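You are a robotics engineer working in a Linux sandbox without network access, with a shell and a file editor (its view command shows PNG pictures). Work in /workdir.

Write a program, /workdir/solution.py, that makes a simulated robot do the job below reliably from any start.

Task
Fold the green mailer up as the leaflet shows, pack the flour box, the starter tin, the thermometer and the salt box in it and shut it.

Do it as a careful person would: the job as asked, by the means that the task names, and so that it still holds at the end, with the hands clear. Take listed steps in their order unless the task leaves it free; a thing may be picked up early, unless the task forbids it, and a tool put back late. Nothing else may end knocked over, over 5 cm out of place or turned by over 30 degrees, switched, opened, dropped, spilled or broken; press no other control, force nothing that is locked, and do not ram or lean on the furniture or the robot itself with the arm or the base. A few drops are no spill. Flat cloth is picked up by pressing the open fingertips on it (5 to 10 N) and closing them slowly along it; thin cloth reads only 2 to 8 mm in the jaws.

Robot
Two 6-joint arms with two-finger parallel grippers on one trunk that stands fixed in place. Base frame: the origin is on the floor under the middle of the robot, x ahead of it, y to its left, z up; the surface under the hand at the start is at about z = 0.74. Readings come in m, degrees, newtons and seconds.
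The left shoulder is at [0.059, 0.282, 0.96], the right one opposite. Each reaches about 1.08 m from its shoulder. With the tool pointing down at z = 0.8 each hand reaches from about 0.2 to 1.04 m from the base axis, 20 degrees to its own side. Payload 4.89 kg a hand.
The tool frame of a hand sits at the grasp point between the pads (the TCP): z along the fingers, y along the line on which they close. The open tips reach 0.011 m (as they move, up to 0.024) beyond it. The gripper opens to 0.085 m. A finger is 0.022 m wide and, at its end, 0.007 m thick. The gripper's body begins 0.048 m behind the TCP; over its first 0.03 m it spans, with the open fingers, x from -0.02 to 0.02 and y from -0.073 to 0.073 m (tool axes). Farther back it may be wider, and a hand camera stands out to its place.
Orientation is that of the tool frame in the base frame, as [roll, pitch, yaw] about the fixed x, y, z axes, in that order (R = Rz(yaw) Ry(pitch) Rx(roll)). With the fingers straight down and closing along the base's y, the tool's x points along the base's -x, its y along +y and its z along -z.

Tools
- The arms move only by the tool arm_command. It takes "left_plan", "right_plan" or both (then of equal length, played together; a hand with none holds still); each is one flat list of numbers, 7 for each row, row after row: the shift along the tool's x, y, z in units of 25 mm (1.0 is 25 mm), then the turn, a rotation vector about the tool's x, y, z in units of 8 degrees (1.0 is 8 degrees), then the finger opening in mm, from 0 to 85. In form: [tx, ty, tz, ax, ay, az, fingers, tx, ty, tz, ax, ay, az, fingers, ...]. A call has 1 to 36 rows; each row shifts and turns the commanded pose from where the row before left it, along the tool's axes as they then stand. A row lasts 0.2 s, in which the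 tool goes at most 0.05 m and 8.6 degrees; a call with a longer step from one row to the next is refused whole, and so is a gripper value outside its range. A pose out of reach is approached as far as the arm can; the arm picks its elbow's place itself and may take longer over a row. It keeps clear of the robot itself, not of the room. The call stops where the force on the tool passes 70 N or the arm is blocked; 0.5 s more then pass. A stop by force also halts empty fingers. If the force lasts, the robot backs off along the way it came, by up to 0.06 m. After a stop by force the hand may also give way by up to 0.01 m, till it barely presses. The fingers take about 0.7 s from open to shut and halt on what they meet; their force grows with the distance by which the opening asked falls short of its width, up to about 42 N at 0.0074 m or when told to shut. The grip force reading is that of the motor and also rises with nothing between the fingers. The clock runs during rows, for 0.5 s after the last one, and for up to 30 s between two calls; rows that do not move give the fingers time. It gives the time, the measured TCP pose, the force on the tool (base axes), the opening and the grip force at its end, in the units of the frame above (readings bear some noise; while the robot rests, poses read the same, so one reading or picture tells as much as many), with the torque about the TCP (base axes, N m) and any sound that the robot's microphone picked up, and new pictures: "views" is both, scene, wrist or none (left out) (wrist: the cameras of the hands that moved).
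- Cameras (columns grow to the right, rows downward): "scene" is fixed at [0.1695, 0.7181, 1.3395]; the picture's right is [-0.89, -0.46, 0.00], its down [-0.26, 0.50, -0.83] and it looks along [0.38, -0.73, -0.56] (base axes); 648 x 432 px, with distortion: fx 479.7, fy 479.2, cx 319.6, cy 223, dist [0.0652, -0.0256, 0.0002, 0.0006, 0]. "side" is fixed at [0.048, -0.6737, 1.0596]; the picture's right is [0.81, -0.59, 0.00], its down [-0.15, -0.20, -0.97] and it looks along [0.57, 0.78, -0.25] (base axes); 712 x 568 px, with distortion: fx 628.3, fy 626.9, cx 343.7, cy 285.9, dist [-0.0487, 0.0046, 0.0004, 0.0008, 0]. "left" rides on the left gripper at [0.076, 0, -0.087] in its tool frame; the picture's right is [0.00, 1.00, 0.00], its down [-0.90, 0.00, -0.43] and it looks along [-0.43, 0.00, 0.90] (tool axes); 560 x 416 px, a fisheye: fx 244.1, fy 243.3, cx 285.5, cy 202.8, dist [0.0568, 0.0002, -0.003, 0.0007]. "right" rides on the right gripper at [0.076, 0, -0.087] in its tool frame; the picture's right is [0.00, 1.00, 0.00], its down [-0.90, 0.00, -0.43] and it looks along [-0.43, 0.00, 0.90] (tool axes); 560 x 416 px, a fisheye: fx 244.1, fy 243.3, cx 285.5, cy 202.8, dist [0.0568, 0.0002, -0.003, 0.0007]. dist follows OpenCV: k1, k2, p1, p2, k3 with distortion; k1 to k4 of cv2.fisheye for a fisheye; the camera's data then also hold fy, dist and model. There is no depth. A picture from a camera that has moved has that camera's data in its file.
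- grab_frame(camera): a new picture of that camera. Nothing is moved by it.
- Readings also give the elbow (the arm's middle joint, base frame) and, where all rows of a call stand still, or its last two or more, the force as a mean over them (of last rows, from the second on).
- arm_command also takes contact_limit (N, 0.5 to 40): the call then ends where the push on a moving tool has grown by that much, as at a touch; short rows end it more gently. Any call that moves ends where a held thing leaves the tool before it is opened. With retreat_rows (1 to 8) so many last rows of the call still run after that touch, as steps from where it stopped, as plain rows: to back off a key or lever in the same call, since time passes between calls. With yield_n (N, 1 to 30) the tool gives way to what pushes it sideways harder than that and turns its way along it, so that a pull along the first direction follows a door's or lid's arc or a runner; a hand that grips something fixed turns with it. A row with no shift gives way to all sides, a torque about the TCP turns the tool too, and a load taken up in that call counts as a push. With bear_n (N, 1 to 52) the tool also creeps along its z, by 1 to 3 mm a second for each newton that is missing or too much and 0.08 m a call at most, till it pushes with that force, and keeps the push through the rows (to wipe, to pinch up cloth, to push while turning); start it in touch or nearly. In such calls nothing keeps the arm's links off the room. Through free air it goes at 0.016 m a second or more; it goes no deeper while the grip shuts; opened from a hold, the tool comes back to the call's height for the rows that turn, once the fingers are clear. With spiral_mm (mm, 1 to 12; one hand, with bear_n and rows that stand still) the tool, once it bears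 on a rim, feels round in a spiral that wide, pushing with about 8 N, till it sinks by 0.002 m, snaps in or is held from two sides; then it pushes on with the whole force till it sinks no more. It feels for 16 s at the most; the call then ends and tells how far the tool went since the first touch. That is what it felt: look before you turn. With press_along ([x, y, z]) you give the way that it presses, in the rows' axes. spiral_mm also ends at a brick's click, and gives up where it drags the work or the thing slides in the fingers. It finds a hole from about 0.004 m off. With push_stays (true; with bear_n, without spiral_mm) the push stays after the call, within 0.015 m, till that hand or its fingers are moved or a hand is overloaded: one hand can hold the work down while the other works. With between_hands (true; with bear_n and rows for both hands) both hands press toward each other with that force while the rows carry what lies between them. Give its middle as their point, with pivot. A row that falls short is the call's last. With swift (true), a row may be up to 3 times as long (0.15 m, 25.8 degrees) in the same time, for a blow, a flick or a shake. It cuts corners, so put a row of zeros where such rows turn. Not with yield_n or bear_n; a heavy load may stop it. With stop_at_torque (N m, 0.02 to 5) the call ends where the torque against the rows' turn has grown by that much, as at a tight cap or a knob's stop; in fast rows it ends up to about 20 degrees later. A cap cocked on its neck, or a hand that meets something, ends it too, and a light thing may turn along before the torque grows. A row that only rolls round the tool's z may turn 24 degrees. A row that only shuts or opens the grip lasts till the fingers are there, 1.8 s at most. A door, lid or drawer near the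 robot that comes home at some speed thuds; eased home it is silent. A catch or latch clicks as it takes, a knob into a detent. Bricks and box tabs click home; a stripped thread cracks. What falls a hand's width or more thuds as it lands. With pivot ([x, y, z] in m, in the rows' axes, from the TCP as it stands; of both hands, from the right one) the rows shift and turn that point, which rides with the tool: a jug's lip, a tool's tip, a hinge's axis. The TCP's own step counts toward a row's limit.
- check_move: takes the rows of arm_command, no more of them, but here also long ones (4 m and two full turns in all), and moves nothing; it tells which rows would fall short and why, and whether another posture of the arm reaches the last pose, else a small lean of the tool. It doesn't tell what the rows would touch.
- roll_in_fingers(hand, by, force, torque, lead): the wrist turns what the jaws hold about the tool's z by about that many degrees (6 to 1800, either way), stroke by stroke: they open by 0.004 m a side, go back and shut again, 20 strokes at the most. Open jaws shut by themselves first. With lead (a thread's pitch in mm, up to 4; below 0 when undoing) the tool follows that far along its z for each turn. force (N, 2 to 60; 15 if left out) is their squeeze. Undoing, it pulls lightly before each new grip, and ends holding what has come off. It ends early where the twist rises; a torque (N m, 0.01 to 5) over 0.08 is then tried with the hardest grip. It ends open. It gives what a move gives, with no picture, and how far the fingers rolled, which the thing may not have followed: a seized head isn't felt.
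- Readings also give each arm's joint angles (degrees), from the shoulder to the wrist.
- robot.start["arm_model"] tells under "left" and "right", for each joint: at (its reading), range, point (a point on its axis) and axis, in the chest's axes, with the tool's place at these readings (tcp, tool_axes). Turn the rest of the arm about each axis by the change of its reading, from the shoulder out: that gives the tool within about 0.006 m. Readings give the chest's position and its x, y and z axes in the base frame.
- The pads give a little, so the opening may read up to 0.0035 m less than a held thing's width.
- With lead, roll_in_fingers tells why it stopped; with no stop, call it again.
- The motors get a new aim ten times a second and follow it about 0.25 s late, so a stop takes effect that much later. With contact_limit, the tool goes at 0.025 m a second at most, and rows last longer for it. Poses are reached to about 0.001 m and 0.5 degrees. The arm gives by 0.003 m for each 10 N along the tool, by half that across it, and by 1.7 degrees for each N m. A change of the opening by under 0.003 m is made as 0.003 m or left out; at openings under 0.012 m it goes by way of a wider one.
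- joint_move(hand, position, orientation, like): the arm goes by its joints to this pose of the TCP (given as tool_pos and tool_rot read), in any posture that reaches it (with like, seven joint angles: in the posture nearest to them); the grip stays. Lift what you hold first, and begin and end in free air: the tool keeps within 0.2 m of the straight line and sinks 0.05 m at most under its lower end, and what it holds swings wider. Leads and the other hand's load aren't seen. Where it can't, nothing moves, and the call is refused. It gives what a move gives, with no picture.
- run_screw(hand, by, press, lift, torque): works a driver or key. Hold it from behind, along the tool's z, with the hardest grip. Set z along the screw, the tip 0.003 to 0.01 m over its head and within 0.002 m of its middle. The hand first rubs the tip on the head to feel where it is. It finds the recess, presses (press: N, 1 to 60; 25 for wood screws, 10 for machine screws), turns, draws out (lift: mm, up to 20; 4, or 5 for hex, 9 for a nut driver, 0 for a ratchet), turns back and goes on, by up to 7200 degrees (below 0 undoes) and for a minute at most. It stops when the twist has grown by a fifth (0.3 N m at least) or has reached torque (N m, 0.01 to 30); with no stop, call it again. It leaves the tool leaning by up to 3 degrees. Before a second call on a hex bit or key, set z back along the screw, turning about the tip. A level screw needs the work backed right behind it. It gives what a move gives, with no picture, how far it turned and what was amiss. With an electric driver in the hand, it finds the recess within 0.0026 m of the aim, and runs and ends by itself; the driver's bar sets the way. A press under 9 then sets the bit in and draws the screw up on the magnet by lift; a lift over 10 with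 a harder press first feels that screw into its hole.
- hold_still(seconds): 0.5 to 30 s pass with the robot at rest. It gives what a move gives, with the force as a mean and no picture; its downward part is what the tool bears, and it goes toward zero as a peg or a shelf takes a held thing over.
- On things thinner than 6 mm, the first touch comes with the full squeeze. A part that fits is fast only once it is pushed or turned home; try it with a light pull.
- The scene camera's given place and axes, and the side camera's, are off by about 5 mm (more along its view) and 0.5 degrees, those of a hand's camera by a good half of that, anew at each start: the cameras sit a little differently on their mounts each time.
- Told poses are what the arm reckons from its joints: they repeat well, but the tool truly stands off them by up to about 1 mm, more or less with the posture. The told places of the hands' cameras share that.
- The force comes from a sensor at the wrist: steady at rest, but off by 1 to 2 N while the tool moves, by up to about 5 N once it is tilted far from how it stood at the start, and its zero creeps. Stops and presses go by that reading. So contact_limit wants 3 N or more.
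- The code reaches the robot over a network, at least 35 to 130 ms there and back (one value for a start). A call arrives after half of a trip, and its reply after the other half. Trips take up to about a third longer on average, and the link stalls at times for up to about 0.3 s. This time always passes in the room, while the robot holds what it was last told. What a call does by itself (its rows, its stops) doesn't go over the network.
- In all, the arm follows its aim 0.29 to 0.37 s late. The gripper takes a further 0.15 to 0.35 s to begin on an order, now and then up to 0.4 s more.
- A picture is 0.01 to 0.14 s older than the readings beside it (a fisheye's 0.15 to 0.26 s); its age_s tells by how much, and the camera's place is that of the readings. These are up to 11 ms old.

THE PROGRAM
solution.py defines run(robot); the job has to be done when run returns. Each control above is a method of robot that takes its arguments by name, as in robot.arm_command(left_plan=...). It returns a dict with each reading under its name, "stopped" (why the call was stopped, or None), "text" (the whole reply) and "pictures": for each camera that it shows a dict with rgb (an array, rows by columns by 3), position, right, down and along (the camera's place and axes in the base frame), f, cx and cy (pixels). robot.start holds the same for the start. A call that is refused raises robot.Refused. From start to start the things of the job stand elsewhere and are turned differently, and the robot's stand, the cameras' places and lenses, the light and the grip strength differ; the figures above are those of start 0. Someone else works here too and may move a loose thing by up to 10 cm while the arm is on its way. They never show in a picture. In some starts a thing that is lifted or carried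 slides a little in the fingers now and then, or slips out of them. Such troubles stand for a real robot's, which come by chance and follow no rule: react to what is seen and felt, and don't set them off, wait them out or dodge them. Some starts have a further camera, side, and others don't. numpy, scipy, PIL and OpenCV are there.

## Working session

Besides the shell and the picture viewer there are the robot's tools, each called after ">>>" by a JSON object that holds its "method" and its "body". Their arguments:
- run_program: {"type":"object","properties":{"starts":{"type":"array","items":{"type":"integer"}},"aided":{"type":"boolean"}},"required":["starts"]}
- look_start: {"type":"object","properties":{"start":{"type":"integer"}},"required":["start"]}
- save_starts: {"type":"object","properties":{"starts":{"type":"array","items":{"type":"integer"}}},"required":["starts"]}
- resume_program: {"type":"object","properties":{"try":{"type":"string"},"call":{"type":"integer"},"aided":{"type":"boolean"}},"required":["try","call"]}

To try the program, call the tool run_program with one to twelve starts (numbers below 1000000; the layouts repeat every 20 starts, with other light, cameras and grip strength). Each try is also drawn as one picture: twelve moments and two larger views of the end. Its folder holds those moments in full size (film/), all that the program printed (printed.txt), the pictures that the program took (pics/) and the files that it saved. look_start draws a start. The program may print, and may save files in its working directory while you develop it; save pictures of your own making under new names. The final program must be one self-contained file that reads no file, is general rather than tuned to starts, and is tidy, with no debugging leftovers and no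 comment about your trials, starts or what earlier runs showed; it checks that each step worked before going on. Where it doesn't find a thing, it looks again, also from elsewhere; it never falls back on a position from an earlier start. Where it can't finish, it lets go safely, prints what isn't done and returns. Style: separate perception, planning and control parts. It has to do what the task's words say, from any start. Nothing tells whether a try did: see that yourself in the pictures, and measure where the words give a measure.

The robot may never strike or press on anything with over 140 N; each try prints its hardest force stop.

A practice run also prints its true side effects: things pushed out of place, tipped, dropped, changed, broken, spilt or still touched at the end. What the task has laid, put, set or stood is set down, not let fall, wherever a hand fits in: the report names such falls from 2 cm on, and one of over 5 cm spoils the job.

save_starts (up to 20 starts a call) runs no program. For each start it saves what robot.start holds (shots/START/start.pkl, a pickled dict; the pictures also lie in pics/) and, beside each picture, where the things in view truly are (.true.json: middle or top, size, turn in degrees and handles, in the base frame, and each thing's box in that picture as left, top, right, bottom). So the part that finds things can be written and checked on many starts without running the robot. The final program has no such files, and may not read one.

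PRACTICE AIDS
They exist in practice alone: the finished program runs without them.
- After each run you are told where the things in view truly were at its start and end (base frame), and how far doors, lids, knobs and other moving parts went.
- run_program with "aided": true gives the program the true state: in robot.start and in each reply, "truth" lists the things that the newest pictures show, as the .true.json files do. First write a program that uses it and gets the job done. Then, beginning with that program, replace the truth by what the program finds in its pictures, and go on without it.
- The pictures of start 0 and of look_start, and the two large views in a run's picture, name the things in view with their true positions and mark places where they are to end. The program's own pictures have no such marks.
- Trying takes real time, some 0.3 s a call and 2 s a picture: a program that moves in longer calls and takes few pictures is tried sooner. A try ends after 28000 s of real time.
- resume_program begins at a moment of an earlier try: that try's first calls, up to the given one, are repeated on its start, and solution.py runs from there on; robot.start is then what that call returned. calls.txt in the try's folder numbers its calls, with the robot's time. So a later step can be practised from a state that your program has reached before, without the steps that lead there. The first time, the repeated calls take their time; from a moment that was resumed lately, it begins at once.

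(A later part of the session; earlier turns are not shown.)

```bash
cd /workdir; wc -l dev/*.py; cat dev/geo.py
```

```text
   24 dev/cam.py
   36 dev/clr.py
   90 dev/core.py
   34 dev/fake.py
  146 dev/geo.py
   40 dev/kin.py
    9 dev/lay.py
    7 dev/m.py
   19 dev/sheet.py
  234 dev/steps.py
  639 total
import numpy as np, cv2
from scipy.spatial.transform import Rotation as Rot

HANDS = ('left', 'right')
HAND = {1: 'left', -1: 'right'}
UP = np.array([0.0, 0.0, 1.0])


def V(*values):
    return np.array(values, float)


def unit(v):
    return np.asarray(v, float) / np.linalg.norm(v)


def sin(degrees):
    return np.sin(np.radians(degrees))


def cos(degrees):
    return np.cos(np.radians(degrees))


def turn(*vector):
    """Rotation matrix of a rotation vector in degrees."""
    return cv2.Rodrigues(np.radians(V(*vector)))[0]


def attitude(spin=0, lean_x=0, lean_y=0):
    """Fingers down, spun about the vertical, then with the wrist leaning toward +x and +y."""
    return turn(-lean_y, lean_x, 0) @ turn(0, 0, spin) @ np.diag([-1.0, 1.0, -1.0])


def tip_length(gap):
    """How far the fingertips reach beyond the TCP at this opening."""
    return np.sqrt(57.5 ** 2 - (gap / 2 - 6) ** 2) - 33


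def tip_at(point, R, gap, x=0, y=0):
    """Pose (TCP, rotation, opening) that puts the point (x, y) of the fingertips' plane at `point`."""
    return np.asarray(point, float) - R @ V(x, y, tip_length(gap)), R, gap


def shifted(pose, x=0, y=0, z=0):
    return pose[0] + V(x, y, z), pose[1], pose[2]


def outline_points(polygon, spacing):
    polygon = np.asarray(polygon, float)
    return np.vstack([np.linspace(a, b, int(np.linalg.norm(b - a) / spacing) + 2)[:-1]
                      for a, b in zip(polygon, np.roll(polygon, -1, 0))])


def finger_points(gap, side):
    """Surface points of one finger and its links in the tool frame."""
    g, z = gap / 2, tip_length(gap)
    knuckle = np.interp(gap, [0, 85], [61, 73])
    parts = [(11, 1.5, [(g, z), (g + 7, z), (g + 7, z - 6), (g + 14, z - 12), (g + 14, z - 37), (g, z - 37)]),
             (14, 4, [(g, z - 37), (g + 14, z - 30), (g + 31, z - 48), (knuckle, -62), (knuckle - 5, -80), (35, -85)]),
             (19, 4, [(g + 2, z - 42), (g + 12, z - 42), (19, -77), (7, -77)])]
    return np.vstack([np.c_[np.full(len(p), x), side * p[:, 0], p[:, 1]]
                      for half, spacing, polygon in parts for p in [outline_points(polygon, spacing)]
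                      for x in (-half, 0, half)])


def body_points():
    """Surface points of the gripper's body, the wrist and the camera in the tool frame."""
    ring = np.array([(cos(a), sin(a)) for a in range(0, 360, 15)])
    shells = [(28, -66), (38, -78)] + [(40, z) for z in range(-90, -150, -12)] + [(45, z) for z in range(-150, -300, -15)]
    camera = [(x, y, z) for x in (45, 70, 95) for y in (-22, 0, 22) for z in (-80, -100, -120)]
    plug = [(-65, y, z) for y in (-15, 15) for z in (-75, -105)]
    return np.vstack([np.c_[r * ring, np.full(len(ring), z)] for r, z in shells] + [camera, plug])


BODY = body_points()


def hand_points(pose):
    p, R, gap = pose
    return p + np.vstack([finger_points(gap, 1), finger_points(gap, -1), BODY]) @ R.T


CARD = 3.0


def mailer_panels():
    """name: (parent, point of the crease, direction away from the crease, outline), as the blank lies flat."""
    def box(x0, x1, y0, y1):
        return [(x0, y0), (x1, y0), (x1, y1), (x0, y1)]
    notch = [(-112.5 + 10 * sin(a), 10 * cos(a)) for a in range(0, 181, 30)]
    tuck = [(217.5, 79.5)] + [(249 + 20 * sin(a), 59.5 + 20 * cos(a)) for a in range(0, 91, 15)]
    ear = [(58, 92), (58, 137.5), (62, 141.5), (94.5, 141.5), (108, 116), (109.7, 92)]
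    wing = [(115, 82.5), (117, 98), (124, 108), (135, 118), (147, 126), (159, 133), (193, 133), (210.8, 82.5)]
    panels = {
        'base': (None, (-54.3, 0), (1, 0), box(-54.3, 54.3, -94, 94)),
        'front': ('base', (-54.3, 0), (-1, 0), [(-54.3, -92), (-54.3, 92), (-112.5, 92)] + notch + [(-112.5, -92)]),
        'back': ('base', (54.3, 0), (1, 0), box(54.3, 112.5, -92, 92)),
        'lid': ('back', (112.5, 0), (1, 0), box(112.5, 217.5, -84.5, 84.5)),
        'tuck': ('lid', (217.5, 0), (1, 0), tuck + [(x, -y) for x, y in tuck[::-1]])}
    for side, tag in HAND.items():
        for name, parent, y, outline in (
                ('front ear', 'front', 92, [(-x, y) for x, y in ear]),
                ('back ear', 'back', 92, ear),
                ('wing', 'lid', 82.5, wing),
                ('outer', 'base', 94, box(-55.8, 55.8, 94, 152.7)),
                ('top', tag + ' outer', 151.2, box(-51.5, 51.5, 151.2, 158.7)),
                ('inner', tag + ' top', 158.7, [(-51.3, 158.7), (51.3, 158.7), (48.7, 216), (-48.7, 216)])):
            panels[f'{tag} {name}'] = (parent, (0, side * y), (0, side), [(a, side * b) for a, b in outline])
    return panels


PANELS = mailer_panels()


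def panel_frame(name, angles):
    """(R, t) that takes a point of the flat blank on this panel to its place in the mailer's frame."""
    parent, crease, away, _ = PANELS[name]
    R, t = panel_frame(parent, angles) if parent else (np.eye(3), np.zeros(3))
    fold, crease = turn(*(V(away[1], -away[0], 0) * angles.get(name, 0))), V(*crease, CARD / 2)
    return R @ fold, t + R @ (crease - fold @ crease)


def on_panel(name, angles, flat):
    R, t = panel_frame(name, angles)
    return np.asarray(flat, float) @ R.T + t


def within(polygon, points):
    """Which of the 2-D points lie inside the polygon."""
    a = np.asarray(polygon, float)
    b = np.roll(a, -1, 0)
    x, y = points[:, :1], points[:, 1:2]
    crossing = (a[:, 1] > y) != (b[:, 1] > y)
    return (crossing & (x < a[:, 0] + (y - a[:, 1]) * (b[:, 0] - a[:, 0]) / (b[:, 1] - a[:, 1] + 1e-9))).sum(1) % 2 == 1


def behind(names, angles, spot, R, gap=0, side=0, extra=0):
    """Pose in which a finger (side 0: both), aimed at this spot of the flat blank, just touches the panels' outside."""
    names = [names] if isinstance(names, str) else names
    Q, t = panel_frame(names[0], angles)
    pose = tip_at(Q @ V(*spot, 0) + t, R, gap, y=side * (gap / 2 + 3.5))
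    fingers = np.vstack([finger_points(gap, s) for s in ((side,) if side else (1, -1))])
    flat = (pose[0] + fingers @ R.T - t) @ Q
    depth = flat[np.any([within(PANELS[name][3], flat) for name in names], 0), 2]
    return pose[0] - Q[:, 2] * ((depth.max() if len(depth) else 0) - extra), R, gap
```

```bash
cd /workdir; cat dev/core.py; cat dev/kin.py; cat dev/m.py
```

```text
np.set_printoptions(precision=1, suppress=True, linewidth=170)
att=attitude; at=tip_at
def up(P,dz): return shifted(P,z=dz)
SHORT={'front wall':'F','back wall':'B','lid':'L','tuck flap':'T','left front ear':'lfe','left back ear':'lbe','right front ear':'rfe','right back ear':'rbe','left outer wall':'lo','left wall top':'lt','left inner wall':'li','right outer wall':'ro','right wall top':'rt','right inner wall':'ri','left lid wing':'lw','right lid wing':'rw'}
class Fail(Exception): pass
class Bot:
    def __init__(s,robot):
        s.r=robot; s.last=robot.start; s.n=0
        s.o=V(0,0,740); s.Z=np.eye(3)
        s.grip={h:float(np.clip(robot.start[h+'_opening']*1000,0,85)) for h in HANDS}
        s.cmd={h:s.world(h) for h in HANDS}; s.truth={}; s.A={}; s.dz={h:.3 for h in HANDS}
    def call(s,name,**k):
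        s.n+=1; rep=getattr(s.r,name)(**k)
        for t in rep.get('truth',[]) or []: s.truth[t['name']]=t
        if 'left_tool_pos' in rep: s.last=rep
        return rep
    def world(s,h): return np.array(s.last[h+'_tool_pos'])*1000,Rot.from_euler('xyz',s.last[h+'_tool_rot'],degrees=True).as_matrix()
    def loc(s,P): return s.Z.T@(P[0]-s.o),s.Z.T@P[1]
    def pose(s,h): return (*s.loc(s.world(h)),s.grip[h])
    def aim(s,h): return (*s.loc(s.cmd[h]),s.grip[h])
    def force(s,h): return s.Z.T@np.array(s.last[h+'_contact_force'])
    def rows(s,h,poses):
        p,R=s.cmd[h]; out=[]
        for q,Q,g in poses:
            out+=list(R.T@(q-p)/25)+list(Rot.from_matrix(R.T@Q).as_rotvec(degrees=True)/8)+[float(g)]
            p,R=q,Q
        s.cmd[h]=(p,R)
        return [float(x) for x in out]
    def go(s,W,step=40,turn=8,**kw):
        W={h:(w if isinstance(w,list) else [w]) for h,w in W.items()}
        cur={h:s.cmd[h] for h in W}; seq={h:[] for h in W}
        for i in range(max(len(w) for w in W.values())):
            T={}
            for h,w in W.items():
                p,R,g=w[min(i,len(w)-1)]; p=s.o+s.Z@p; R=s.Z@R; s.grip[h]=g
                T[h]=(p,R,Rot.from_matrix(cur[h][1].T@R).as_rotvec())
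            n=max(1,max(int(np.ceil(max(np.linalg.norm(T[h][0]-cur[h][0])/step,np.degrees(np.linalg.norm(T[h][2]))/turn))) for h in W))
            for h in W:
                for k in range(1,n+1):
                    seq[h].append((cur[h][0]+(T[h][0]-cur[h][0])*k/n,cur[h][1]@Rot.from_rotvec(T[h][2]*k/n).as_matrix(),s.grip[h]))
                cur[h]=T[h][:2]
        a=0
        while a<len(next(iter(seq.values()))):
            want=dict(s.cmd)
            s.call('arm_command',**{h+'_plan':s.rows(h,seq[h][a:a+36]) for h in seq},**kw)
            extra=[l for l in s.last['text'].split('\n') if not l.startswith(('left_','right_','chest','time_s','left joints','right joints','stopped','stops so far'))]
            if extra: print(f'[{s.n}] NOTE',[e[:300] for e in extra])
            if 'out of reach' in s.last['text']: raise Fail('reach')
            why=s.last['stopped']
            if why:
                s.cmd={h:s.world(h) for h in HANDS}
                if 'left the tool' in why:
                    row=int(why.split('row ')[1].split()[0]); print(f'[{s.n}] left-the-tool at row',row); a+=row-1; n=len(next(iter(seq.values())))
                    for h in HANDS: seq.setdefault(h,[(*want[h],s.grip[h])]*n)
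                    for h in HANDS:
                        p,R=s.cmd[h]; q,Q,g=seq[h][a]; w=Rot.from_matrix(R.T@Q).as_rotvec()
                        seq[h]=[(p+(q-p)*k/3,R@Rot.from_rotvec(w*k/3).as_matrix(),g) for k in (1,2)]+seq[h][a:]
                    a=0; continue
                if 'contact_limit' not in kw: print(f'[{s.n}] STOPPED',why[:150]); raise Fail('stop')
                break
            a+=36
        for h in W:
            e=np.linalg.norm(s.world(h)[0]-s.cmd[h][0])
            if e>5+.5*np.linalg.norm(s.force(h)): print('OFF',h,s.world(h)[0]-s.cmd[h][0],s.force(h))
        return s.last
    def sync(s): s.rest(); s.cmd={h:s.world(h) for h in HANDS}
    def rest(s,t=.5): s.call('hold_still',seconds=t)
    def grab(s,cam): return s.call('grab_frame',camera=cam)['pictures'][cam]
    def brief(s,h,tag=''):
        print(' ',tag,h[0],'p',s.pose(h)[0],'err',s.pose(h)[0]-s.aim(h)[0],'F',s.force(h),f"g {s.last[h+'_opening']*1000:.1f}")
    def see(s,tag='',cams=('side','scene'),frame=False):
        s.truth={}
        for c in cams: s.grab(c)
        T=s.truth; m=T.get('green mailer')
        A={v:T['green mailer '+k]['now'] for k,v in SHORT.items() if 'green mailer '+k in T}; s.A.update(A)
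        txt=''
        if m:
            piv={'front wall':(-54.3,0),'back wall':(54.3,0),'left outer wall':(0,94),'right outer wall':(0,-94)}
            P=[(V(0,0),m['centre'])]+[(V(*q),T['green mailer '+k]['pivot']) for k,q in piv.items() if 'green mailer '+k in T]
            a=np.array([complex(*p[0]) for p in P]); w=np.array([complex(*p[1][:2])*1000 for p in P])
            y0=np.exp(1j*np.radians(m['yaw']+90)); y0*=np.sign(y0.real); r=np.sum((w-w.mean())*np.conj(a-a.mean()))+y0*12000; r/=abs(r)
            o=(w-a*r).mean(); o=V(o.real,o.imag,740); Z=turn(0,0,np.degrees(np.angle(r)))
            txt=f"| d {(s.Z.T@(o-s.o))[:2]} {Rot.from_matrix(s.Z.T@Z).as_rotvec(degrees=True)[2]:.1f} z {m['centre'][2]} tilt {m['tilt']}"
            if frame: s.o,s.Z=o,Z
        print(f'[{s.n}] t{s.last["time_s"]:.0f} {tag}:',' '.join(f'{k}={v:.{int(abs(v)<10)}f}' for k,v in A.items() if abs(v)>1.5 or k in 'FBL'),txt)
        return A
def run(robot):
    b=Bot(robot)
    try: main(b)
    except Fail as e: print('FAIL',e); b.see('fail')
class Arm:
    """Kinematics of one arm in the base frame, from the robot's own model."""

    def __init__(self, start, hand):
        model = start['arm_model'][hand]
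        chest, axes = V(*start['chest position']) * 1000, np.array(start['chest axes'])
        used = [i for i, axis in enumerate(model['axis']) if np.any(axis)]
        self.used = used
        self.zero = np.array(model['at'])[used]
        self.range = np.array(model['range'])[used]
        self.points = chest + np.array(model['point'])[used] * 1000 @ axes
        self.axes = np.array(model['axis'])[used] @ axes
        self.tcp, self.tool = chest + V(*model['tcp']) * 1000 @ axes, (np.array(model['tool_axes']) @ axes).T

    def forward(self, joints):
        """TCP, tool rotation, and each joint's point and axis."""
        R, t, points, axes = np.eye(3), np.zeros(3), [], []
        for point, axis, angle in zip(self.points, self.axes, joints - self.zero):
            points.append(R @ point + t)
            axes.append(R @ axis)
            step = turn(*(axis * angle))
            R, t = R @ step, t + R @ (point - step @ point)
        return R @ self.tcp + t, R @ self.tool, np.array(points), np.array(axes)

    def solve(self, p, R, joints):
        """Joint angles near `joints` that reach the pose, or None."""
        joints = np.array(joints, float)
        for _ in range(60):
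            q, Q, points, axes = self.forward(joints)
            error = np.r_[p - q, 300 * cv2.Rodrigues(R @ Q.T)[0].ravel()]
            if np.linalg.norm(error) < 1:
                return joints
            J = np.vstack([np.cross(axes, q - points).T, 300 * axes.T])
            step = np.degrees(np.linalg.solve(J.T @ J + 25 * np.eye(6), J.T @ error))
            joints += step * min(1, 15 / np.abs(step).max())
        return None

    def margin(self, joints):
        """Degrees left to the nearest joint limit."""
        return -1 if joints is None else min((joints - self.range[:, 0]).min(), (self.range[:, 1] - joints).min())
def main(b):
    b.grip={'left':36,'right':0}
    b.see('start',frame=True)
    for s in (-1,1):
        pinch(b,s); wing(b,s); unpinch(b,s); park(b)
    b.see('wings',frame=True)
    shut(b,1)
```

```bash
cd /workdir; cat dev/steps.py
```

```text
DEBUG=0
def park(b,sides=(1,-1)):
    b.go({HAND[s]:[up(b.aim(HAND[s]),max(0,150-b.aim(HAND[s])[0][2])),(V(-30,s*250,200),att(),b.grip[HAND[s]])] for s in sides})
def hold(b,h,P,depth=13.5):
    b.go({h:[up(P,90),up(P,10)]})
    b.go({h:up(P,-8)},contact_limit=4)
    z=b.pose(h)[0][2]
    b.go({h:(V(P[0][0],P[0][1],z-depth)+b.Z.T@V(-.15*depth,0,0),P[1],P[2])},step=2); b.brief(h,f'hold dz={z-P[0][2]:.1f}')
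def unhold(b,h,dz=90):
    P=b.aim(h); b.go({h:up(P,12)},step=4); b.go({h:up(P,dz)})
class Flap:
    """edge: flat point on the free edge where the second finger bears; bends: share of elastic bend per crease"""
    def __init__(f,panel,crease,edge,out,spread,bends,push,lean):
        f.panel=panel; f.crease=crease; f.edge=V(*edge,0); f.out=V(*out,0); f.spread=V(*spread,0); f.bends=bends; f.push=push; f.lean=lean
    def angles(f,a): return {f.crease:a,**{k:v*min(a/14,1) for k,v in f.bends.items()}}
    def at(f,a):
        R,t=panel_frame(f.panel,f.angles(a)); d=R@f.out
        return R@f.edge+t,np.degrees(np.arctan2(d[2],d@f.out))
def front_flap(s): return Flap('front','front',(-112.5,32*s),(-1,0),(0,-64*s),{},11,30)
def lid_flap(s): return Flap('tuck','back',(220,79.5*s),(0,s),(30,0),{'lid':9},4.5,40)
def side_flap(s): n=HAND[s]; return Flap(n+' inner',n+' outer',(-32,217.5*s),(0,s),(64,0),{n+' top':7,n+' inner':7},5,30)
def tips(f,spin,point,finger,yaw,roll,lean=0,height=0):
    """pose with the outer corner of the first (+1) or second (-1) finger at point, height above its tip;
    the first finger leads by yaw mm and is higher by roll mm"""
    D=np.linalg.norm(f.spread); u=f.spread/D; R0=att(spin)
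    R=turn(*(np.cross(u,-f.out)*np.degrees(yaw/D)))@turn(*(np.cross(u,UP)*np.degrees(np.arcsin(roll/D))))@att(spin,*(f.out[:2]*lean))
    P=at(point,R,D-14,x=11*np.sign(R0[:,0]@-f.out),y=finger*D/2*np.sign(R0[:,1]@u))
    return P[0]+R[:,2]*height,R,P[2]
def touch_table(b,h,f,spin):
    P=tips(f,spin,f.edge+f.out*7,-1,0,0)
    b.go({h:[up(P,70),up(P,8)]}); b.go({h:up(P,-6)},contact_limit=4)
    b.dz[h]=b.pose(h)[0][2]-P[0][2]; print('  dz',round(b.dz[h],2),b.force(h))
    b.go({h:up(P,8)})
def scoop(b,h,f,spin,top,rise=8.5):
    dz=b.dz[h]; yaw=np.linalg.norm(f.spread)*.03+2; A0=f.edge+f.spread
    K=lambda e:tips(f,spin,A0+f.out*e+UP*(dz-.7),1,yaw,-1.2)
    b.go({h:[up(K(7),70),up(K(7),8)]}); b.go({h:K(7)},step=4); b.rest(); F0=b.force(h); b.brief(h,'down')
    e=-f.push/2.5
    for i in range(6):
        b.go({h:K(e)},step=3)
        N=(b.force(h)-F0)@f.out
        if N>f.push-.7: break
        e-=max((f.push+.2-N)/2,.7)
    b.brief(h,f'edge e={e:.1f} N={N:.1f}')
    cp=f.push/2.3; sh=e+cp
    A=np.arange(0,80,.25); Ez=[f.at(a)[0][2] for a in A]; ang=lambda z:np.interp(z,Ez,A)
    def first(z):
        R,t=panel_frame(f.panel,f.angles(ang(z))); return R@A0+t+f.out*e+UP*dz
    lift=first(rise)[2]-dz-.8
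    W=[tips(f,spin,first(z),1,yaw,first(z)[2]-dz-.8) for z in np.linspace(0,rise,5)[1:]]+[tips(f,spin,first(rise),1,0,lift)]
    m0=rise-.8
    def arc(a):
        E,t=f.at(a); z=E[2] if a<60 else 200
        th=np.interp(z,[rise,rise+20],[0,f.lean]); m=np.interp(z,[25,60],[m0,12]); n=max(t,90-th); k=np.interp(z,[rise+8,rise+24],[1,0])
        way=lambda t:f.out*cos(t)+UP*sin(t)
        return tips(f,spin,E+f.out*sh+UP*dz-m*(way(n)-way(90-th))-np.interp(t+th,[50,90],[cp,0])*way(t),-1,-yaw*k,lift*k,th,m)
    W+=[arc(ang(rise))]; W2=[arc(ang(z)) for z in np.linspace(rise,min(40,f.at(top)[0][2]),10)[1:]]
    if DEBUG:
        for w in (W[:1],W[1:2],W[2:4],W[4:5],W[5:],W2[:3],W2[3:6]):
            b.go({h:w}); b.rest(); print('   F',b.force(h)-F0,'err',b.pose(h)[0]-b.aim(h)[0],end=''); b.see('',('scene',))
    else: b.go({h:W+W2}); b.brief(h,'40mm')
    if top>ang(40)+1: b.go({h:[arc(a) for a in np.linspace(ang(40),top,int((top-ang(40))/4)+2)[1:]]}); b.brief(h,'top')
    return arc
def back_off(P,d): return (P[0]-P[1][:,2]*d,P[1],P[2])
def side_hold(b,s,x,y,gap,lean=25,lx=0): hold(b,HAND[s],at(V(x,y*s,3),att(-90*s,0,s*lean),gap,x=11))
def front1(b,s=1,top=75):
    A,B=HAND[s],HAND[-s]; f=front_flap(s)
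    touch_table(b,B,f,0)
    hold(b,A,at(V(12,0,3),att(0,22),85,x=-11))
    arc=scoop(b,B,f,0,top)
    b.go({B:[arc(a) for a in np.arange(top,39,-10)]}); P=b.aim(B); b.go({B:[shifted(P,-15,0,10),shifted(P,-30,-s*40,90),(V(-60,-s*250,200),att(),P[2])]})
    unhold(b,A); park(b); b.see('front1',frame=True)
def lid(b,s=1,top=95):
    B,A=HAND[s],HAND[-s]; f=lid_flap(s)
    touch_table(b,B,f,-90*s)
    hold(b,A,at(V(-10,-35*s,3),att(0,-15),85,x=11))
    arc=scoop(b,B,f,-90*s,top); b.see('up',('side',))
    b.go({B:[arc(a) for a in np.arange(top,44,-8)]}); P=b.aim(B); b.go({B:[shifted(P,0,40*s,20),shifted(P,-60,120*s,60)]})
    unhold(b,A); park(b); b.see('lid',frame=True)
def lifted(P,zmin=3):
    low=hand_points(P)[:,2].min()
    return back_off(P,max(0,zmin-low)/-P[1][2,2])
def back_path(s,a0=38,top=152):
    def P(a,r):
        R=att(-90*s,np.interp(a,[70,110,125,150],[0,20,15,5]),s*np.interp(a,[70,115],[50,12]))
        flex=np.interp(r,[58,200],[0,9])*min(max(a-a0,0)/40,1)
        A={'back':a,'lid':flex}
        return behind('back' if r<58 else ['lid','tuck',HAND[s]+' wing'],A,(54.3+r,s*np.interp(a,[80,115],[56,0])),R,0,extra=1.5*(r<100)),A
    W=[P(a,198) for a in np.arange(a0-12,116,6)]+[P(np.interp(r,[48,198],[128,116]),r) for r in np.arange(183,47,-15)]
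    return W,lambda a:P(a,48)
def back(b,s=1,top=152):
    A,B=HAND[s],HAND[-s]
    press(b,B,at(V(0,-185*s,3),att(90*s,0,-30*s),76,x=11),11,120)
    W,P=back_path(s); W=[w[0] for w in W]
    b.go({A:[shifted(W[0],-60,130*s,100),shifted(W[0],0,80*s,0),W[0]]}); b.see('ready',('side',))
    b.go({A:W[:15]}); b.brief(A,'116'); b.see('116',('side',))
    b.go({A:W[15:]}); b.brief(A,'128'); b.see('128',('side',))
    for a in (140,148,156,164,172):
        b.go({A:[P(a-4)[0],P(a)[0]]}); b.rest(1); b.brief(A,str(a)); b.see('over',('side',))
        if np.linalg.norm(b.force(A))>28: break
    b.go({A:[P(k)[0] for k in np.arange(a,124,-8)]})
    Q=b.aim(A); b.go({A:[(Q[0]+V(45,0,15),att(-90*s,25,40*s),0),(Q[0]+V(75,70*s,30),att(-90*s,25,45*s),0),(Q[0]+V(75,150*s,60),att(-90*s,0,30*s),0),(V(-30,s*250,200),att(),0)]})
    b.see('back')
def front_path(s):
    def P(a): return lifted(behind('front',{'front':a},(-54.3-46,-20*s),att(0,np.interp(a,[20,90,150],[-35,-25,-15]),10*s),0,extra=1.5*(a>100))),{'front':a,'back':77}
    return P
def front2(b,s=1,a0=26):
    A=HAND[s]; P=front_path(s)
    Q=shifted(P(a0-8)[0],-10)
    b.go({A:[up(Q,100),Q]})
    b.go({A:[P(a)[0] for a in np.arange(a0-8,136,6)]}); b.brief(A,'132'); b.see('132',('side',))
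    for a in (140,148,156,164,172):
        b.go({A:[P(a-4)[0],P(a)[0]]}); b.rest(1); b.brief(A,str(a)); b.see('over',('side',))
        if np.linalg.norm(b.force(A))>28: break
    b.rest(15)
    b.go({A:[P(k)[0] for k in np.arange(a,69,-10)]}); b.go({A:shifted(b.aim(A),-20,20*s,90)}); b.see('front2')
def ear_path(s,w):
    k=1 if w=='back' else -1; n=f'{HAND[s]} {w} ear'
    def P(e):
        A={'front':90,'back':90,n:e}
        if k>0: A[w]=np.interp(e,[30,130],[92,80])
        R=att(0,np.interp(e,[-40,0,100],[10,0,-12]) if k>0 else np.interp(e,[-40,0,100],[-20,-10,0]),s*(48 if k>0 else 25))
        return behind(n,A,(k*80,s*np.interp(e,[30,100],[128,124])),R,0),A
    return P
def ears(b,s=1,top=155):
    A=HAND[s]
    for w,k in (('back',1),('front',-1)):
        P=ear_path(s,w); Q=P(-65)[0]
        b.go({A:[shifted(Q,15*k,90*s,110),shifted(Q,15*k,70*s,15),shifted(Q,15*k,0,0),Q]})
        b.go({A:[P(e)[0] for e in np.arange(-65,top+.1,10)]}); b.brief(A,w); b.see('over',('scene',))
        b.go({A:[P(e)[0] for e in np.arange(top,69,-12)]}); b.go({A:back_off(shifted(b.aim(A),0,5*s),100)}); b.see(w+' ear',('scene',))
def grip_pose(s,gap,roll=0):
    p,R,_=at(V(-54.3,-35*s,34),att(90*s,0,-32*s),0)
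    T=turn(s*roll,0,0); c=V(0,-94*s,0)
    return c+T@(p-c),T@R,gap
def pinch(b,s=1):
    B=HAND[-s]; P=grip_pose(s,44)
    b.go({B:[back_off(P,130),back_off(P,50),P]}); b.go({B:[grip_pose(s,0)]*6}); b.brief(B,'pinch'); b.see('pinched',frame=True)
def unpinch(b,s=1):
    B=HAND[-s]; p,R,_=b.aim(B)
    b.go({B:[(p,R,36)]*5}); b.go({B:back_off((p,R,36),110)})
def side_path(s):
    h=HAND[s]; n=h+' inner'
    def P(h1,h2,h3,r,lean=0,gap=42):
        A={'front':90,'back':90,h+' front ear':90,h+' back ear':90,h+' outer':h1,h+' top':h2,n:h3}
        return behind(n,A,(-8,s*(158.7+r)),att(0,-8,s*lean),gap,side=-s),A
    rise=[P(a,7,7,40,np.interp(a,[35,85],[60,0]),np.interp(a,[60,85],[0,42])) for a in np.arange(20,90.1,5)]
    wrap=[P(91,a,12,np.interp(a,[20,78],[42,36])) for a in np.arange(14,79,8)]
    G=lambda gap,z,off=1:at(V(-8,s*(95.5+off-gap/2),z),att(0,-8),gap)
    return rise,wrap,G
def side(b,s=1):
    A,B=HAND[s],HAND[-s]; rise,wrap,G=side_path(s)
    U=at(V(-8,192*s,31),att(0,-8,60*s),0)
    b.go({B:[grip_pose(s,0,r) for r in (5,10,14)],A:[shifted(U,0,40*s,100),shifted(U,0,60*s,0)]}); b.brief(B,'rolled'); b.see('rolled')
    b.go({A:U}); b.go({B:[grip_pose(s,0,r) for r in (10,5,0)]}); b.brief(B,'down'); b.see('down')
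    b.go({A:[w[0] for w in rise]}); b.brief(A,'90'); b.see('90')
    b.go({A:[w[0] for w in wrap]}); b.brief(A,'flat'); b.see('flat')
    b.go({A:[G(42,58),G(42,28)]},step=5); b.brief(A,'45'); b.see('45')
    W=[]
    for g,z in ((34,23),(26,20),(18,18)): W+=[G(g,z)]*3
    b.go({A:W}); b.brief(A,'18'); b.see('18')
    P=G(10.5,18,0); b.go({A:[P]*2+[(P[0],P[1],0)]*5}); b.brief(A,'shut'); b.see('shut')
    P=(P[0],P[1],0); b.go({A:up(P,-8)},step=2); b.brief(A,'-8'); b.see('-8')
    b.go({A:up(P,-18)},step=2); b.brief(A,'-18'); b.see('-18')
    b.go({A:[(P[0]+V(0,0,-10),P[1],0)]+[(P[0]+V(0,0,-10),P[1],30)]*4}); b.go({A:back_off((P[0],P[1],30),60)}); b.see('hooked')
    P=at(V(0,90*s,60),att(0,-8),0,x=11)
    b.go({A:[up(P,20)]*4+[up(P,6)]}); b.go({A:up(P,-11)},step=2); b.brief(A,'top'); b.go({A:up(P,80)}); b.see('side')
def press(b,h,P,depth=6,above=60):
    b.go({h:[up(P,above),up(P,15)]}); b.go({h:(P[0]+V(0,0,-depth)+b.Z.T@V(-.15*depth,0,0),P[1],P[2])},step=3); b.brief(h,'press')
def seesaw(b,s=1,top=82,tilt=22):
    A,B=HAND[s],HAND[-s]
    R=att(90*s,-13); k=np.sign(R[0,1])
    W=[at(on_panel('front',{'front':a},(-94.3,-30*s,3)),R,85,y=-k*49.5) for a in np.arange(48,-1,-8)]
    RA=att(-90*s,0,50*s)
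    U=at(V(232,60*s,42),RA,0)
    b.go({B:[up(W[0],80),up(W[0],5)],A:[shifted(U,-60,130*s,120),shifted(U,0,90*s,0)]})
    b.go({B:W+[up(W[-1],-3),up(W[-1],-6)]}); b.brief(B,'flat'); b.see('seesaw',('side',))
    P=lambda a:behind(['tuck','lid',A+' wing'],{'base':tilt,'back':a,'lid':9*min(a/14,1)},(252,s*56),RA)
    W2=[P(a) for a in np.arange(0,top+.1,5)]
    b.go({A:[shifted(U,0,45*s,-6),U]}); b.brief(A,'under'); b.see('under',('side',))
    b.go({A:W2}); b.brief(A,'top'); b.brief(B,'top'); b.see('top')
    b.go({A:W2[::-1][:9:2]}); Q=b.aim(A); b.go({A:[shifted(Q,10,30*s,0),shifted(Q,0,120*s,20)]})
    b.go({B:[up(W[-1],-3)]+W[::-1]+[up(W[0],80)]})
    park(b); b.see('lid',frame=True)
BUILT={'front':90,'back':90,**{f'{h} {n}':90 for h in HANDS for n in ('front ear','back ear','outer','top','inner')}}
def wing_path(s):
    n=HAND[s]+' wing'
    def P(w):
        A={**BUILT,'lid':9*cos(w)*np.clip(w/15,0,1),n:w}
        return behind(n,A,(112.5+52,s*(82.5+39)),att(0,np.interp(w,[0,100],[0,-12]),48*s),0),A
    return P
def wing(b,s=1,top=140):
    A=HAND[s]; P=wing_path(s); Q=P(-15)[0]
    b.go({A:[shifted(Q,10,90*s,70),shifted(Q,10,50*s,0),Q]})
    b.go({A:[P(w)[0] for w in np.arange(-15,top+.1,5)[1::2]]}); b.brief(A,'wing'); b.see('over')
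    b.go({A:[P(w)[0] for w in np.arange(top,59,-12)]}); b.go({A:back_off(shifted(b.aim(A),0,5*s),80)}); b.see('wing')
def rim_pose(s): return at(V(-17,s*95.5,60.2),att(-90*s,0,20*s),43,x=-3.5)
def chain(x,z):
    """lid and tuck angles that put the tuck's edge at (x,z)"""
    v=V(54.3-x,z-59.7); r=np.linalg.norm(v); T=np.degrees(np.arccos((r*r-105**2-51.5**2)/(2*105*51.5)))
    return {'lid':90-np.degrees(np.arctan2(v[1],v[0])+np.arctan2(51.5*sin(T),105+51.5*cos(T))),'tuck':T}
def shut_path(s,y=15):
    W={**BUILT,'left wing':85,'right wing':85}
    k=np.sign(att(-90*s)[0,1]); fr=-k
    def face(L,T,d,lean,gap=85):
        A={**W,'lid':L,'tuck':T}; return behind('tuck',A,(217.5+d,y*s),att(-90*s,lean),gap,side=fr),A
    down=[face(L,5*np.clip(L/14,0,1),40,np.interp(L,[10,70],[5,-25])) for L in np.arange(-8,85,6)]
    def over(rho):
        T=np.degrees(np.arccos((111.6**2-105**2-rho**2)/(2*105*rho)))
        return 90-np.degrees(np.arctan2(rho*sin(T),105+rho*cos(T))),T
    fold=[face(*over(rho),d,lean) for rho,d,lean in ((6.8,40,-27),(7.5,40,-30),(8.7,40,-33),(10.5,42,-36),(13,44,-38),(17,47,-40),(22,49,-40))]
    def edge(x,z,lean,m,gap):
        R=att(-90*s,lean); A={**W,**chain(x,z)}
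        return at(V(x-1.5,y*s,z)+R[:,2]*m,R,gap,y=fr*gap/2),A
    lift=[edge(*p) for p in ((-70,42,-40,7,85),(-68,54,-36,9,85),(-66,66,-32,10,85),(-62,78,-28,11,80),(-54,79,-25,11,75),(-43,77,-25,11,70))]
    def close(gap): return at(V(-46,y*s,66),att(-90*s,-25),gap,y=fr*gap/2)
    return down,fold,lift,close
def shut(b,s=1):
    A,B=HAND[s],HAND[-s]; down,fold,lift,close=shut_path(s)
    press(b,B,rim_pose(-s),11,70)
    Q=down[0][0]
    b.go({A:[shifted(Q,0,60*s,70),shifted(Q,0,0,50),Q]})
    b.go({A:[w[0] for w in down[:8]]}); b.brief(A,'34'); b.see('34')
    b.go({A:[w[0] for w in down[8:]]}); b.brief(A,'82'); b.see('82')
    b.go({A:[w[0] for w in fold]},step=6); b.brief(A,'fold'); b.see('fold')
    b.go({A:[w[0] for w in lift[:2]]},step=6); b.brief(A,'edge'); b.see('edge')
    b.go({A:[w[0] for w in lift[2:4]]},step=6); b.brief(A,'lift'); b.see('lift')
    b.go({A:[w[0] for w in lift[4:]]+[lift[-1][0]]*2},step=6); b.brief(A,'in'); b.see('in')
    b.go({A:[close(g) for g in (64,58,52,46,40,34,34,34)]}); b.brief(A,'closed'); b.see('closed')
    P=at(V(-38,15*s,61.2),att(-90*s,-10),34)
    b.go({A:[up(close(34),25),up(P,35)]}); b.see('free')
    b.go({A:up(P,-6)},step=4); b.brief(A,'home'); b.see('home')
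    b.go({A:[up(P,5),up(P,90)]}); b.see('off')
    unhold(b,B); park(b); b.see('end')
```

```bash
cd /workdir; ls runs/; cat runs/032*/printed.txt; ls runs/032*/pics | tr '\n' ' '
```

```text
002_start0
003_start13
004_start13
005_start13
006_start13
007_start13
008_start13
009_start8
010_start8
011_start8
012_start8
013_start8
014_start8
015_start8
016_start13
017_start8
018_start8
019_start13
020_start13
021_start8
022_start8
023_start8
024_start8
025_start8
026_start8
027_start8
028_start8
029_start8
030_start8
031_start8
032_start8
[2] t321 start: lbe=90 rfe=90 lo=90 lt=93 li=86 ro=90 rt=88 ri=91 | d [600.7  65.3] -7.8 z 0.741 tilt 0
  pinch l p [-54.   47.6  55. ] err [ 0.3 -0.3  0.5] F [0.5 1.4 2. ] g 2.8
[6] t327 pinched: F=90 B=89 L=1.0 lbe=90 rfe=90 lo=90 lt=93 li=86 ri=91 | d [-0.1 -0.1] -0.1 z 0.742 tilt 0
  wing r p [ 22.9 -78.2 129.9] err [ 0.1 -0.7 -1.2] F [ 0.1 -5.1  3.3] g 0.0
[10] t334 over: F=90 L=-1.5 lbe=90 rbe=90 lo=90 lt=93 li=86 rt=88 ri=91 rw=136 | d [1.2 1. ] 0.9 z 0.742 tilt 0
[14] t338 wing: F=90 B=90 L=-0.7 lbe=90 rfe=90 lo=90 lt=93 li=86 rw=70 | d [-0.   0.2] -0.0 z 0.741 tilt 0
  pinch r p [-54.6 -48.2  54.1] err [-0.3 -0.4 -0.4] F [-0.2 -1.6  2.8] g 2.8
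[21] t351 pinched: F=90 B=90 L=-0.5 rfe=90 rbe=90 li=86 ro=90 rt=88 ri=91 rw=70 | d [-1.7 -0.9] -0.1 z 0.742 tilt 0
  wing l p [ 22.8  77.7 131.8] err [0.  0.1 0.7] F [-0.9  4.3  2.1] g 0.0
[25] t359 over: F=90 L=-1.3 rfe=90 rbe=90 lt=93 li=86 ro=90 rt=88 ri=91 lw=138 | d [ 0.8 -1.3] -0.9 z 0.742 tilt 0
[29] t362 wing: F=90 B=90 L=-0.8 rfe=90 rbe=90 ro=90 rt=88 ri=91 lw=71 rw=69 | d [-0.5 -0.1] -0.1 z 0.742 tilt 0
[34] t369 wings: rfe=90 rbe=90 lo=90 lt=93 li=86 ro=90 rt=88 ri=91 lw=71 rw=63 | d [ 0.2 -1.9] 0.5 z 0.741 tilt 0
  press r p [ -18.3 -106.8   76.7] err [ 0.3 -0.2  7.7] F [-1.8 -1.6 19.3] g 44.8
[38] left-the-tool at row 8
  34 l p [ 19.1  15.6 197. ] err [ 0.9  0.6 -0.6] F [ 2.4 -0.5  2.5] g 86.0
[41] t383 34: F=90 L=25 T=12 rfe=90 rbe=90 ro=90 rt=95 ri=86 lw=68 rw=68 | d [-7.  10.5] 7.4 z 0.742 tilt 1
  82 l p [-48.9  15.1 122.2] err [ 3.7  0.1 12.9] F [ 2.8  1.2 26.4] g 85.6
[44] t386 82: F=90 L=27 T=49 rfe=90 rbe=90 ro=90 rt=96 ri=85 lw=64 rw=64 | d [-22.5  19. ] 12.2 z 0.741 tilt 0
  fold l p [-40.3  15.7  96.2] err [ 2.5  0.7 21.8] F [ 0.8  4.8 52.4] g 86.8
[47] t389 fold: F=90 B=91 L=28 T=94 rfe=90 rbe=90 ro=89 rt=96 ri=84 rw=62 | d [-36.1  15.8] 9.4 z 0.741 tilt 0
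  edge l p [-38.9  15.7  97.7] err [-2.4  0.7 16.8] F [-15.7   7.5  38.4] g 86.8
[50] t391 edge: F=90 B=91 L=27 T=92 rfe=90 rbe=90 ro=90 rt=95 ri=85 rw=61 | d [-36.   15.6] 9.3 z 0.742 tilt 1
  lift l p [-29.5  15.2 102. ] err [-0.2  0.2  3.1] F [-3.7  0.2  9.6] g 82.8
[53] t393 lift: F=90 L=27 T=82 rfe=90 rbe=90 ro=90 rt=95 ri=85 lw=61 rw=61 | d [-19.6  14.3] 7.4 z 0.742 tilt 0
  in l p [-15.1  15.3 103.6] err [0.1 0.3 6.7] F [-5.7  0.7 15.9] g 74.0
[56] t396 in: F=90 B=91 L=27 T=82 rfe=90 rbe=90 ro=90 rt=95 ri=85 rw=60 | d [-12.7  14.8] 6.3 z 0.742 tilt 0
  closed l p [-36.   14.8 104. ] err [ 4.5 -0.2  9.6] F [ 7.6  1.8 23.3] g 71.6
[59] t399 closed: F=90 B=91 L=27 T=80 rfe=90 rbe=90 ro=90 rt=96 ri=85 rw=56 | d [-31.4  14.6] 4.5 z 0.742 tilt 0
[60] left-the-tool at row 3
[63] t402 free: B=91 L=16 T=64 rfe=90 rbe=90 ro=90 rt=95 ri=85 lw=57 rw=56 | d [-43.5  12.1] 0.5 z 0.741 tilt 0
  home l p [-40.7  14.4 102.3] err [ 1.4 -0.6 24. ] F [-11.    5.6  57.9] g 72.0
[66] t404 home: F=90 B=91 L=27 T=90 rfe=90 rbe=90 ro=90 rt=95 ri=85 rw=56 | d [-42.8  12. ] 0.7 z 0.744 tilt 3
[69] t406 off: B=91 L=11 T=113 rfe=90 rbe=90 ro=90 rt=95 ri=85 lw=56 rw=56 | d [-62.1  13. ] -0.5 z 0.798 tilt 1
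[74] t412 end: F=90 B=91 L=11 T=114 lbe=90 lt=95 li=85 rt=95 lw=56 rw=60 | d [-25.9 209.7] 89.6 z 0.83 tilt 9
303_scene.json 303_scene.png 304_side.json 304_side.png 305_scene.json 305_scene.png 308_side.json 308_side.png 309_scene.json 309_scene.png 312_side.json 312_side.png 313_scene.json 313_scene.png 316_side.json 316_side.png 317_scene.json 317_scene.png 323_side.json 323_side.png 324_scene.json 324_scene.png 327_side.json 327_side.png 328_scene.json 328_scene.png 331_side.json 331_side.png 332_scene.json 332_scene.png 336_side.json 336_side.png 337_scene.json 337_scene.png 343_side.json 343_side.png 344_scene.json 344_scene.png 346_side.json 346_side.png 347_scene.json 347_scene.png 349_side.json 349_side.png 350_scene.json 350_scene.png 352_side.json 352_side.png 353_scene.json 353_scene.png 355_side.json 355_side.png 356_scene.json 356_scene.png 358_side.json 358_side.png 359_scene.json 359_scene.png 361_side.json 361_side.png 362_scene.json 362_scene.png 365_side.json 365_side.png 366_scene.json 366_scene.png 368_side.json 368_side.png 369_scene.json 369_scene.png 371_side.json 371_side.png 372_scene.json 372_scene.png 376_side.json 376_side.png 377_scene.json 377_scene.png 
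```

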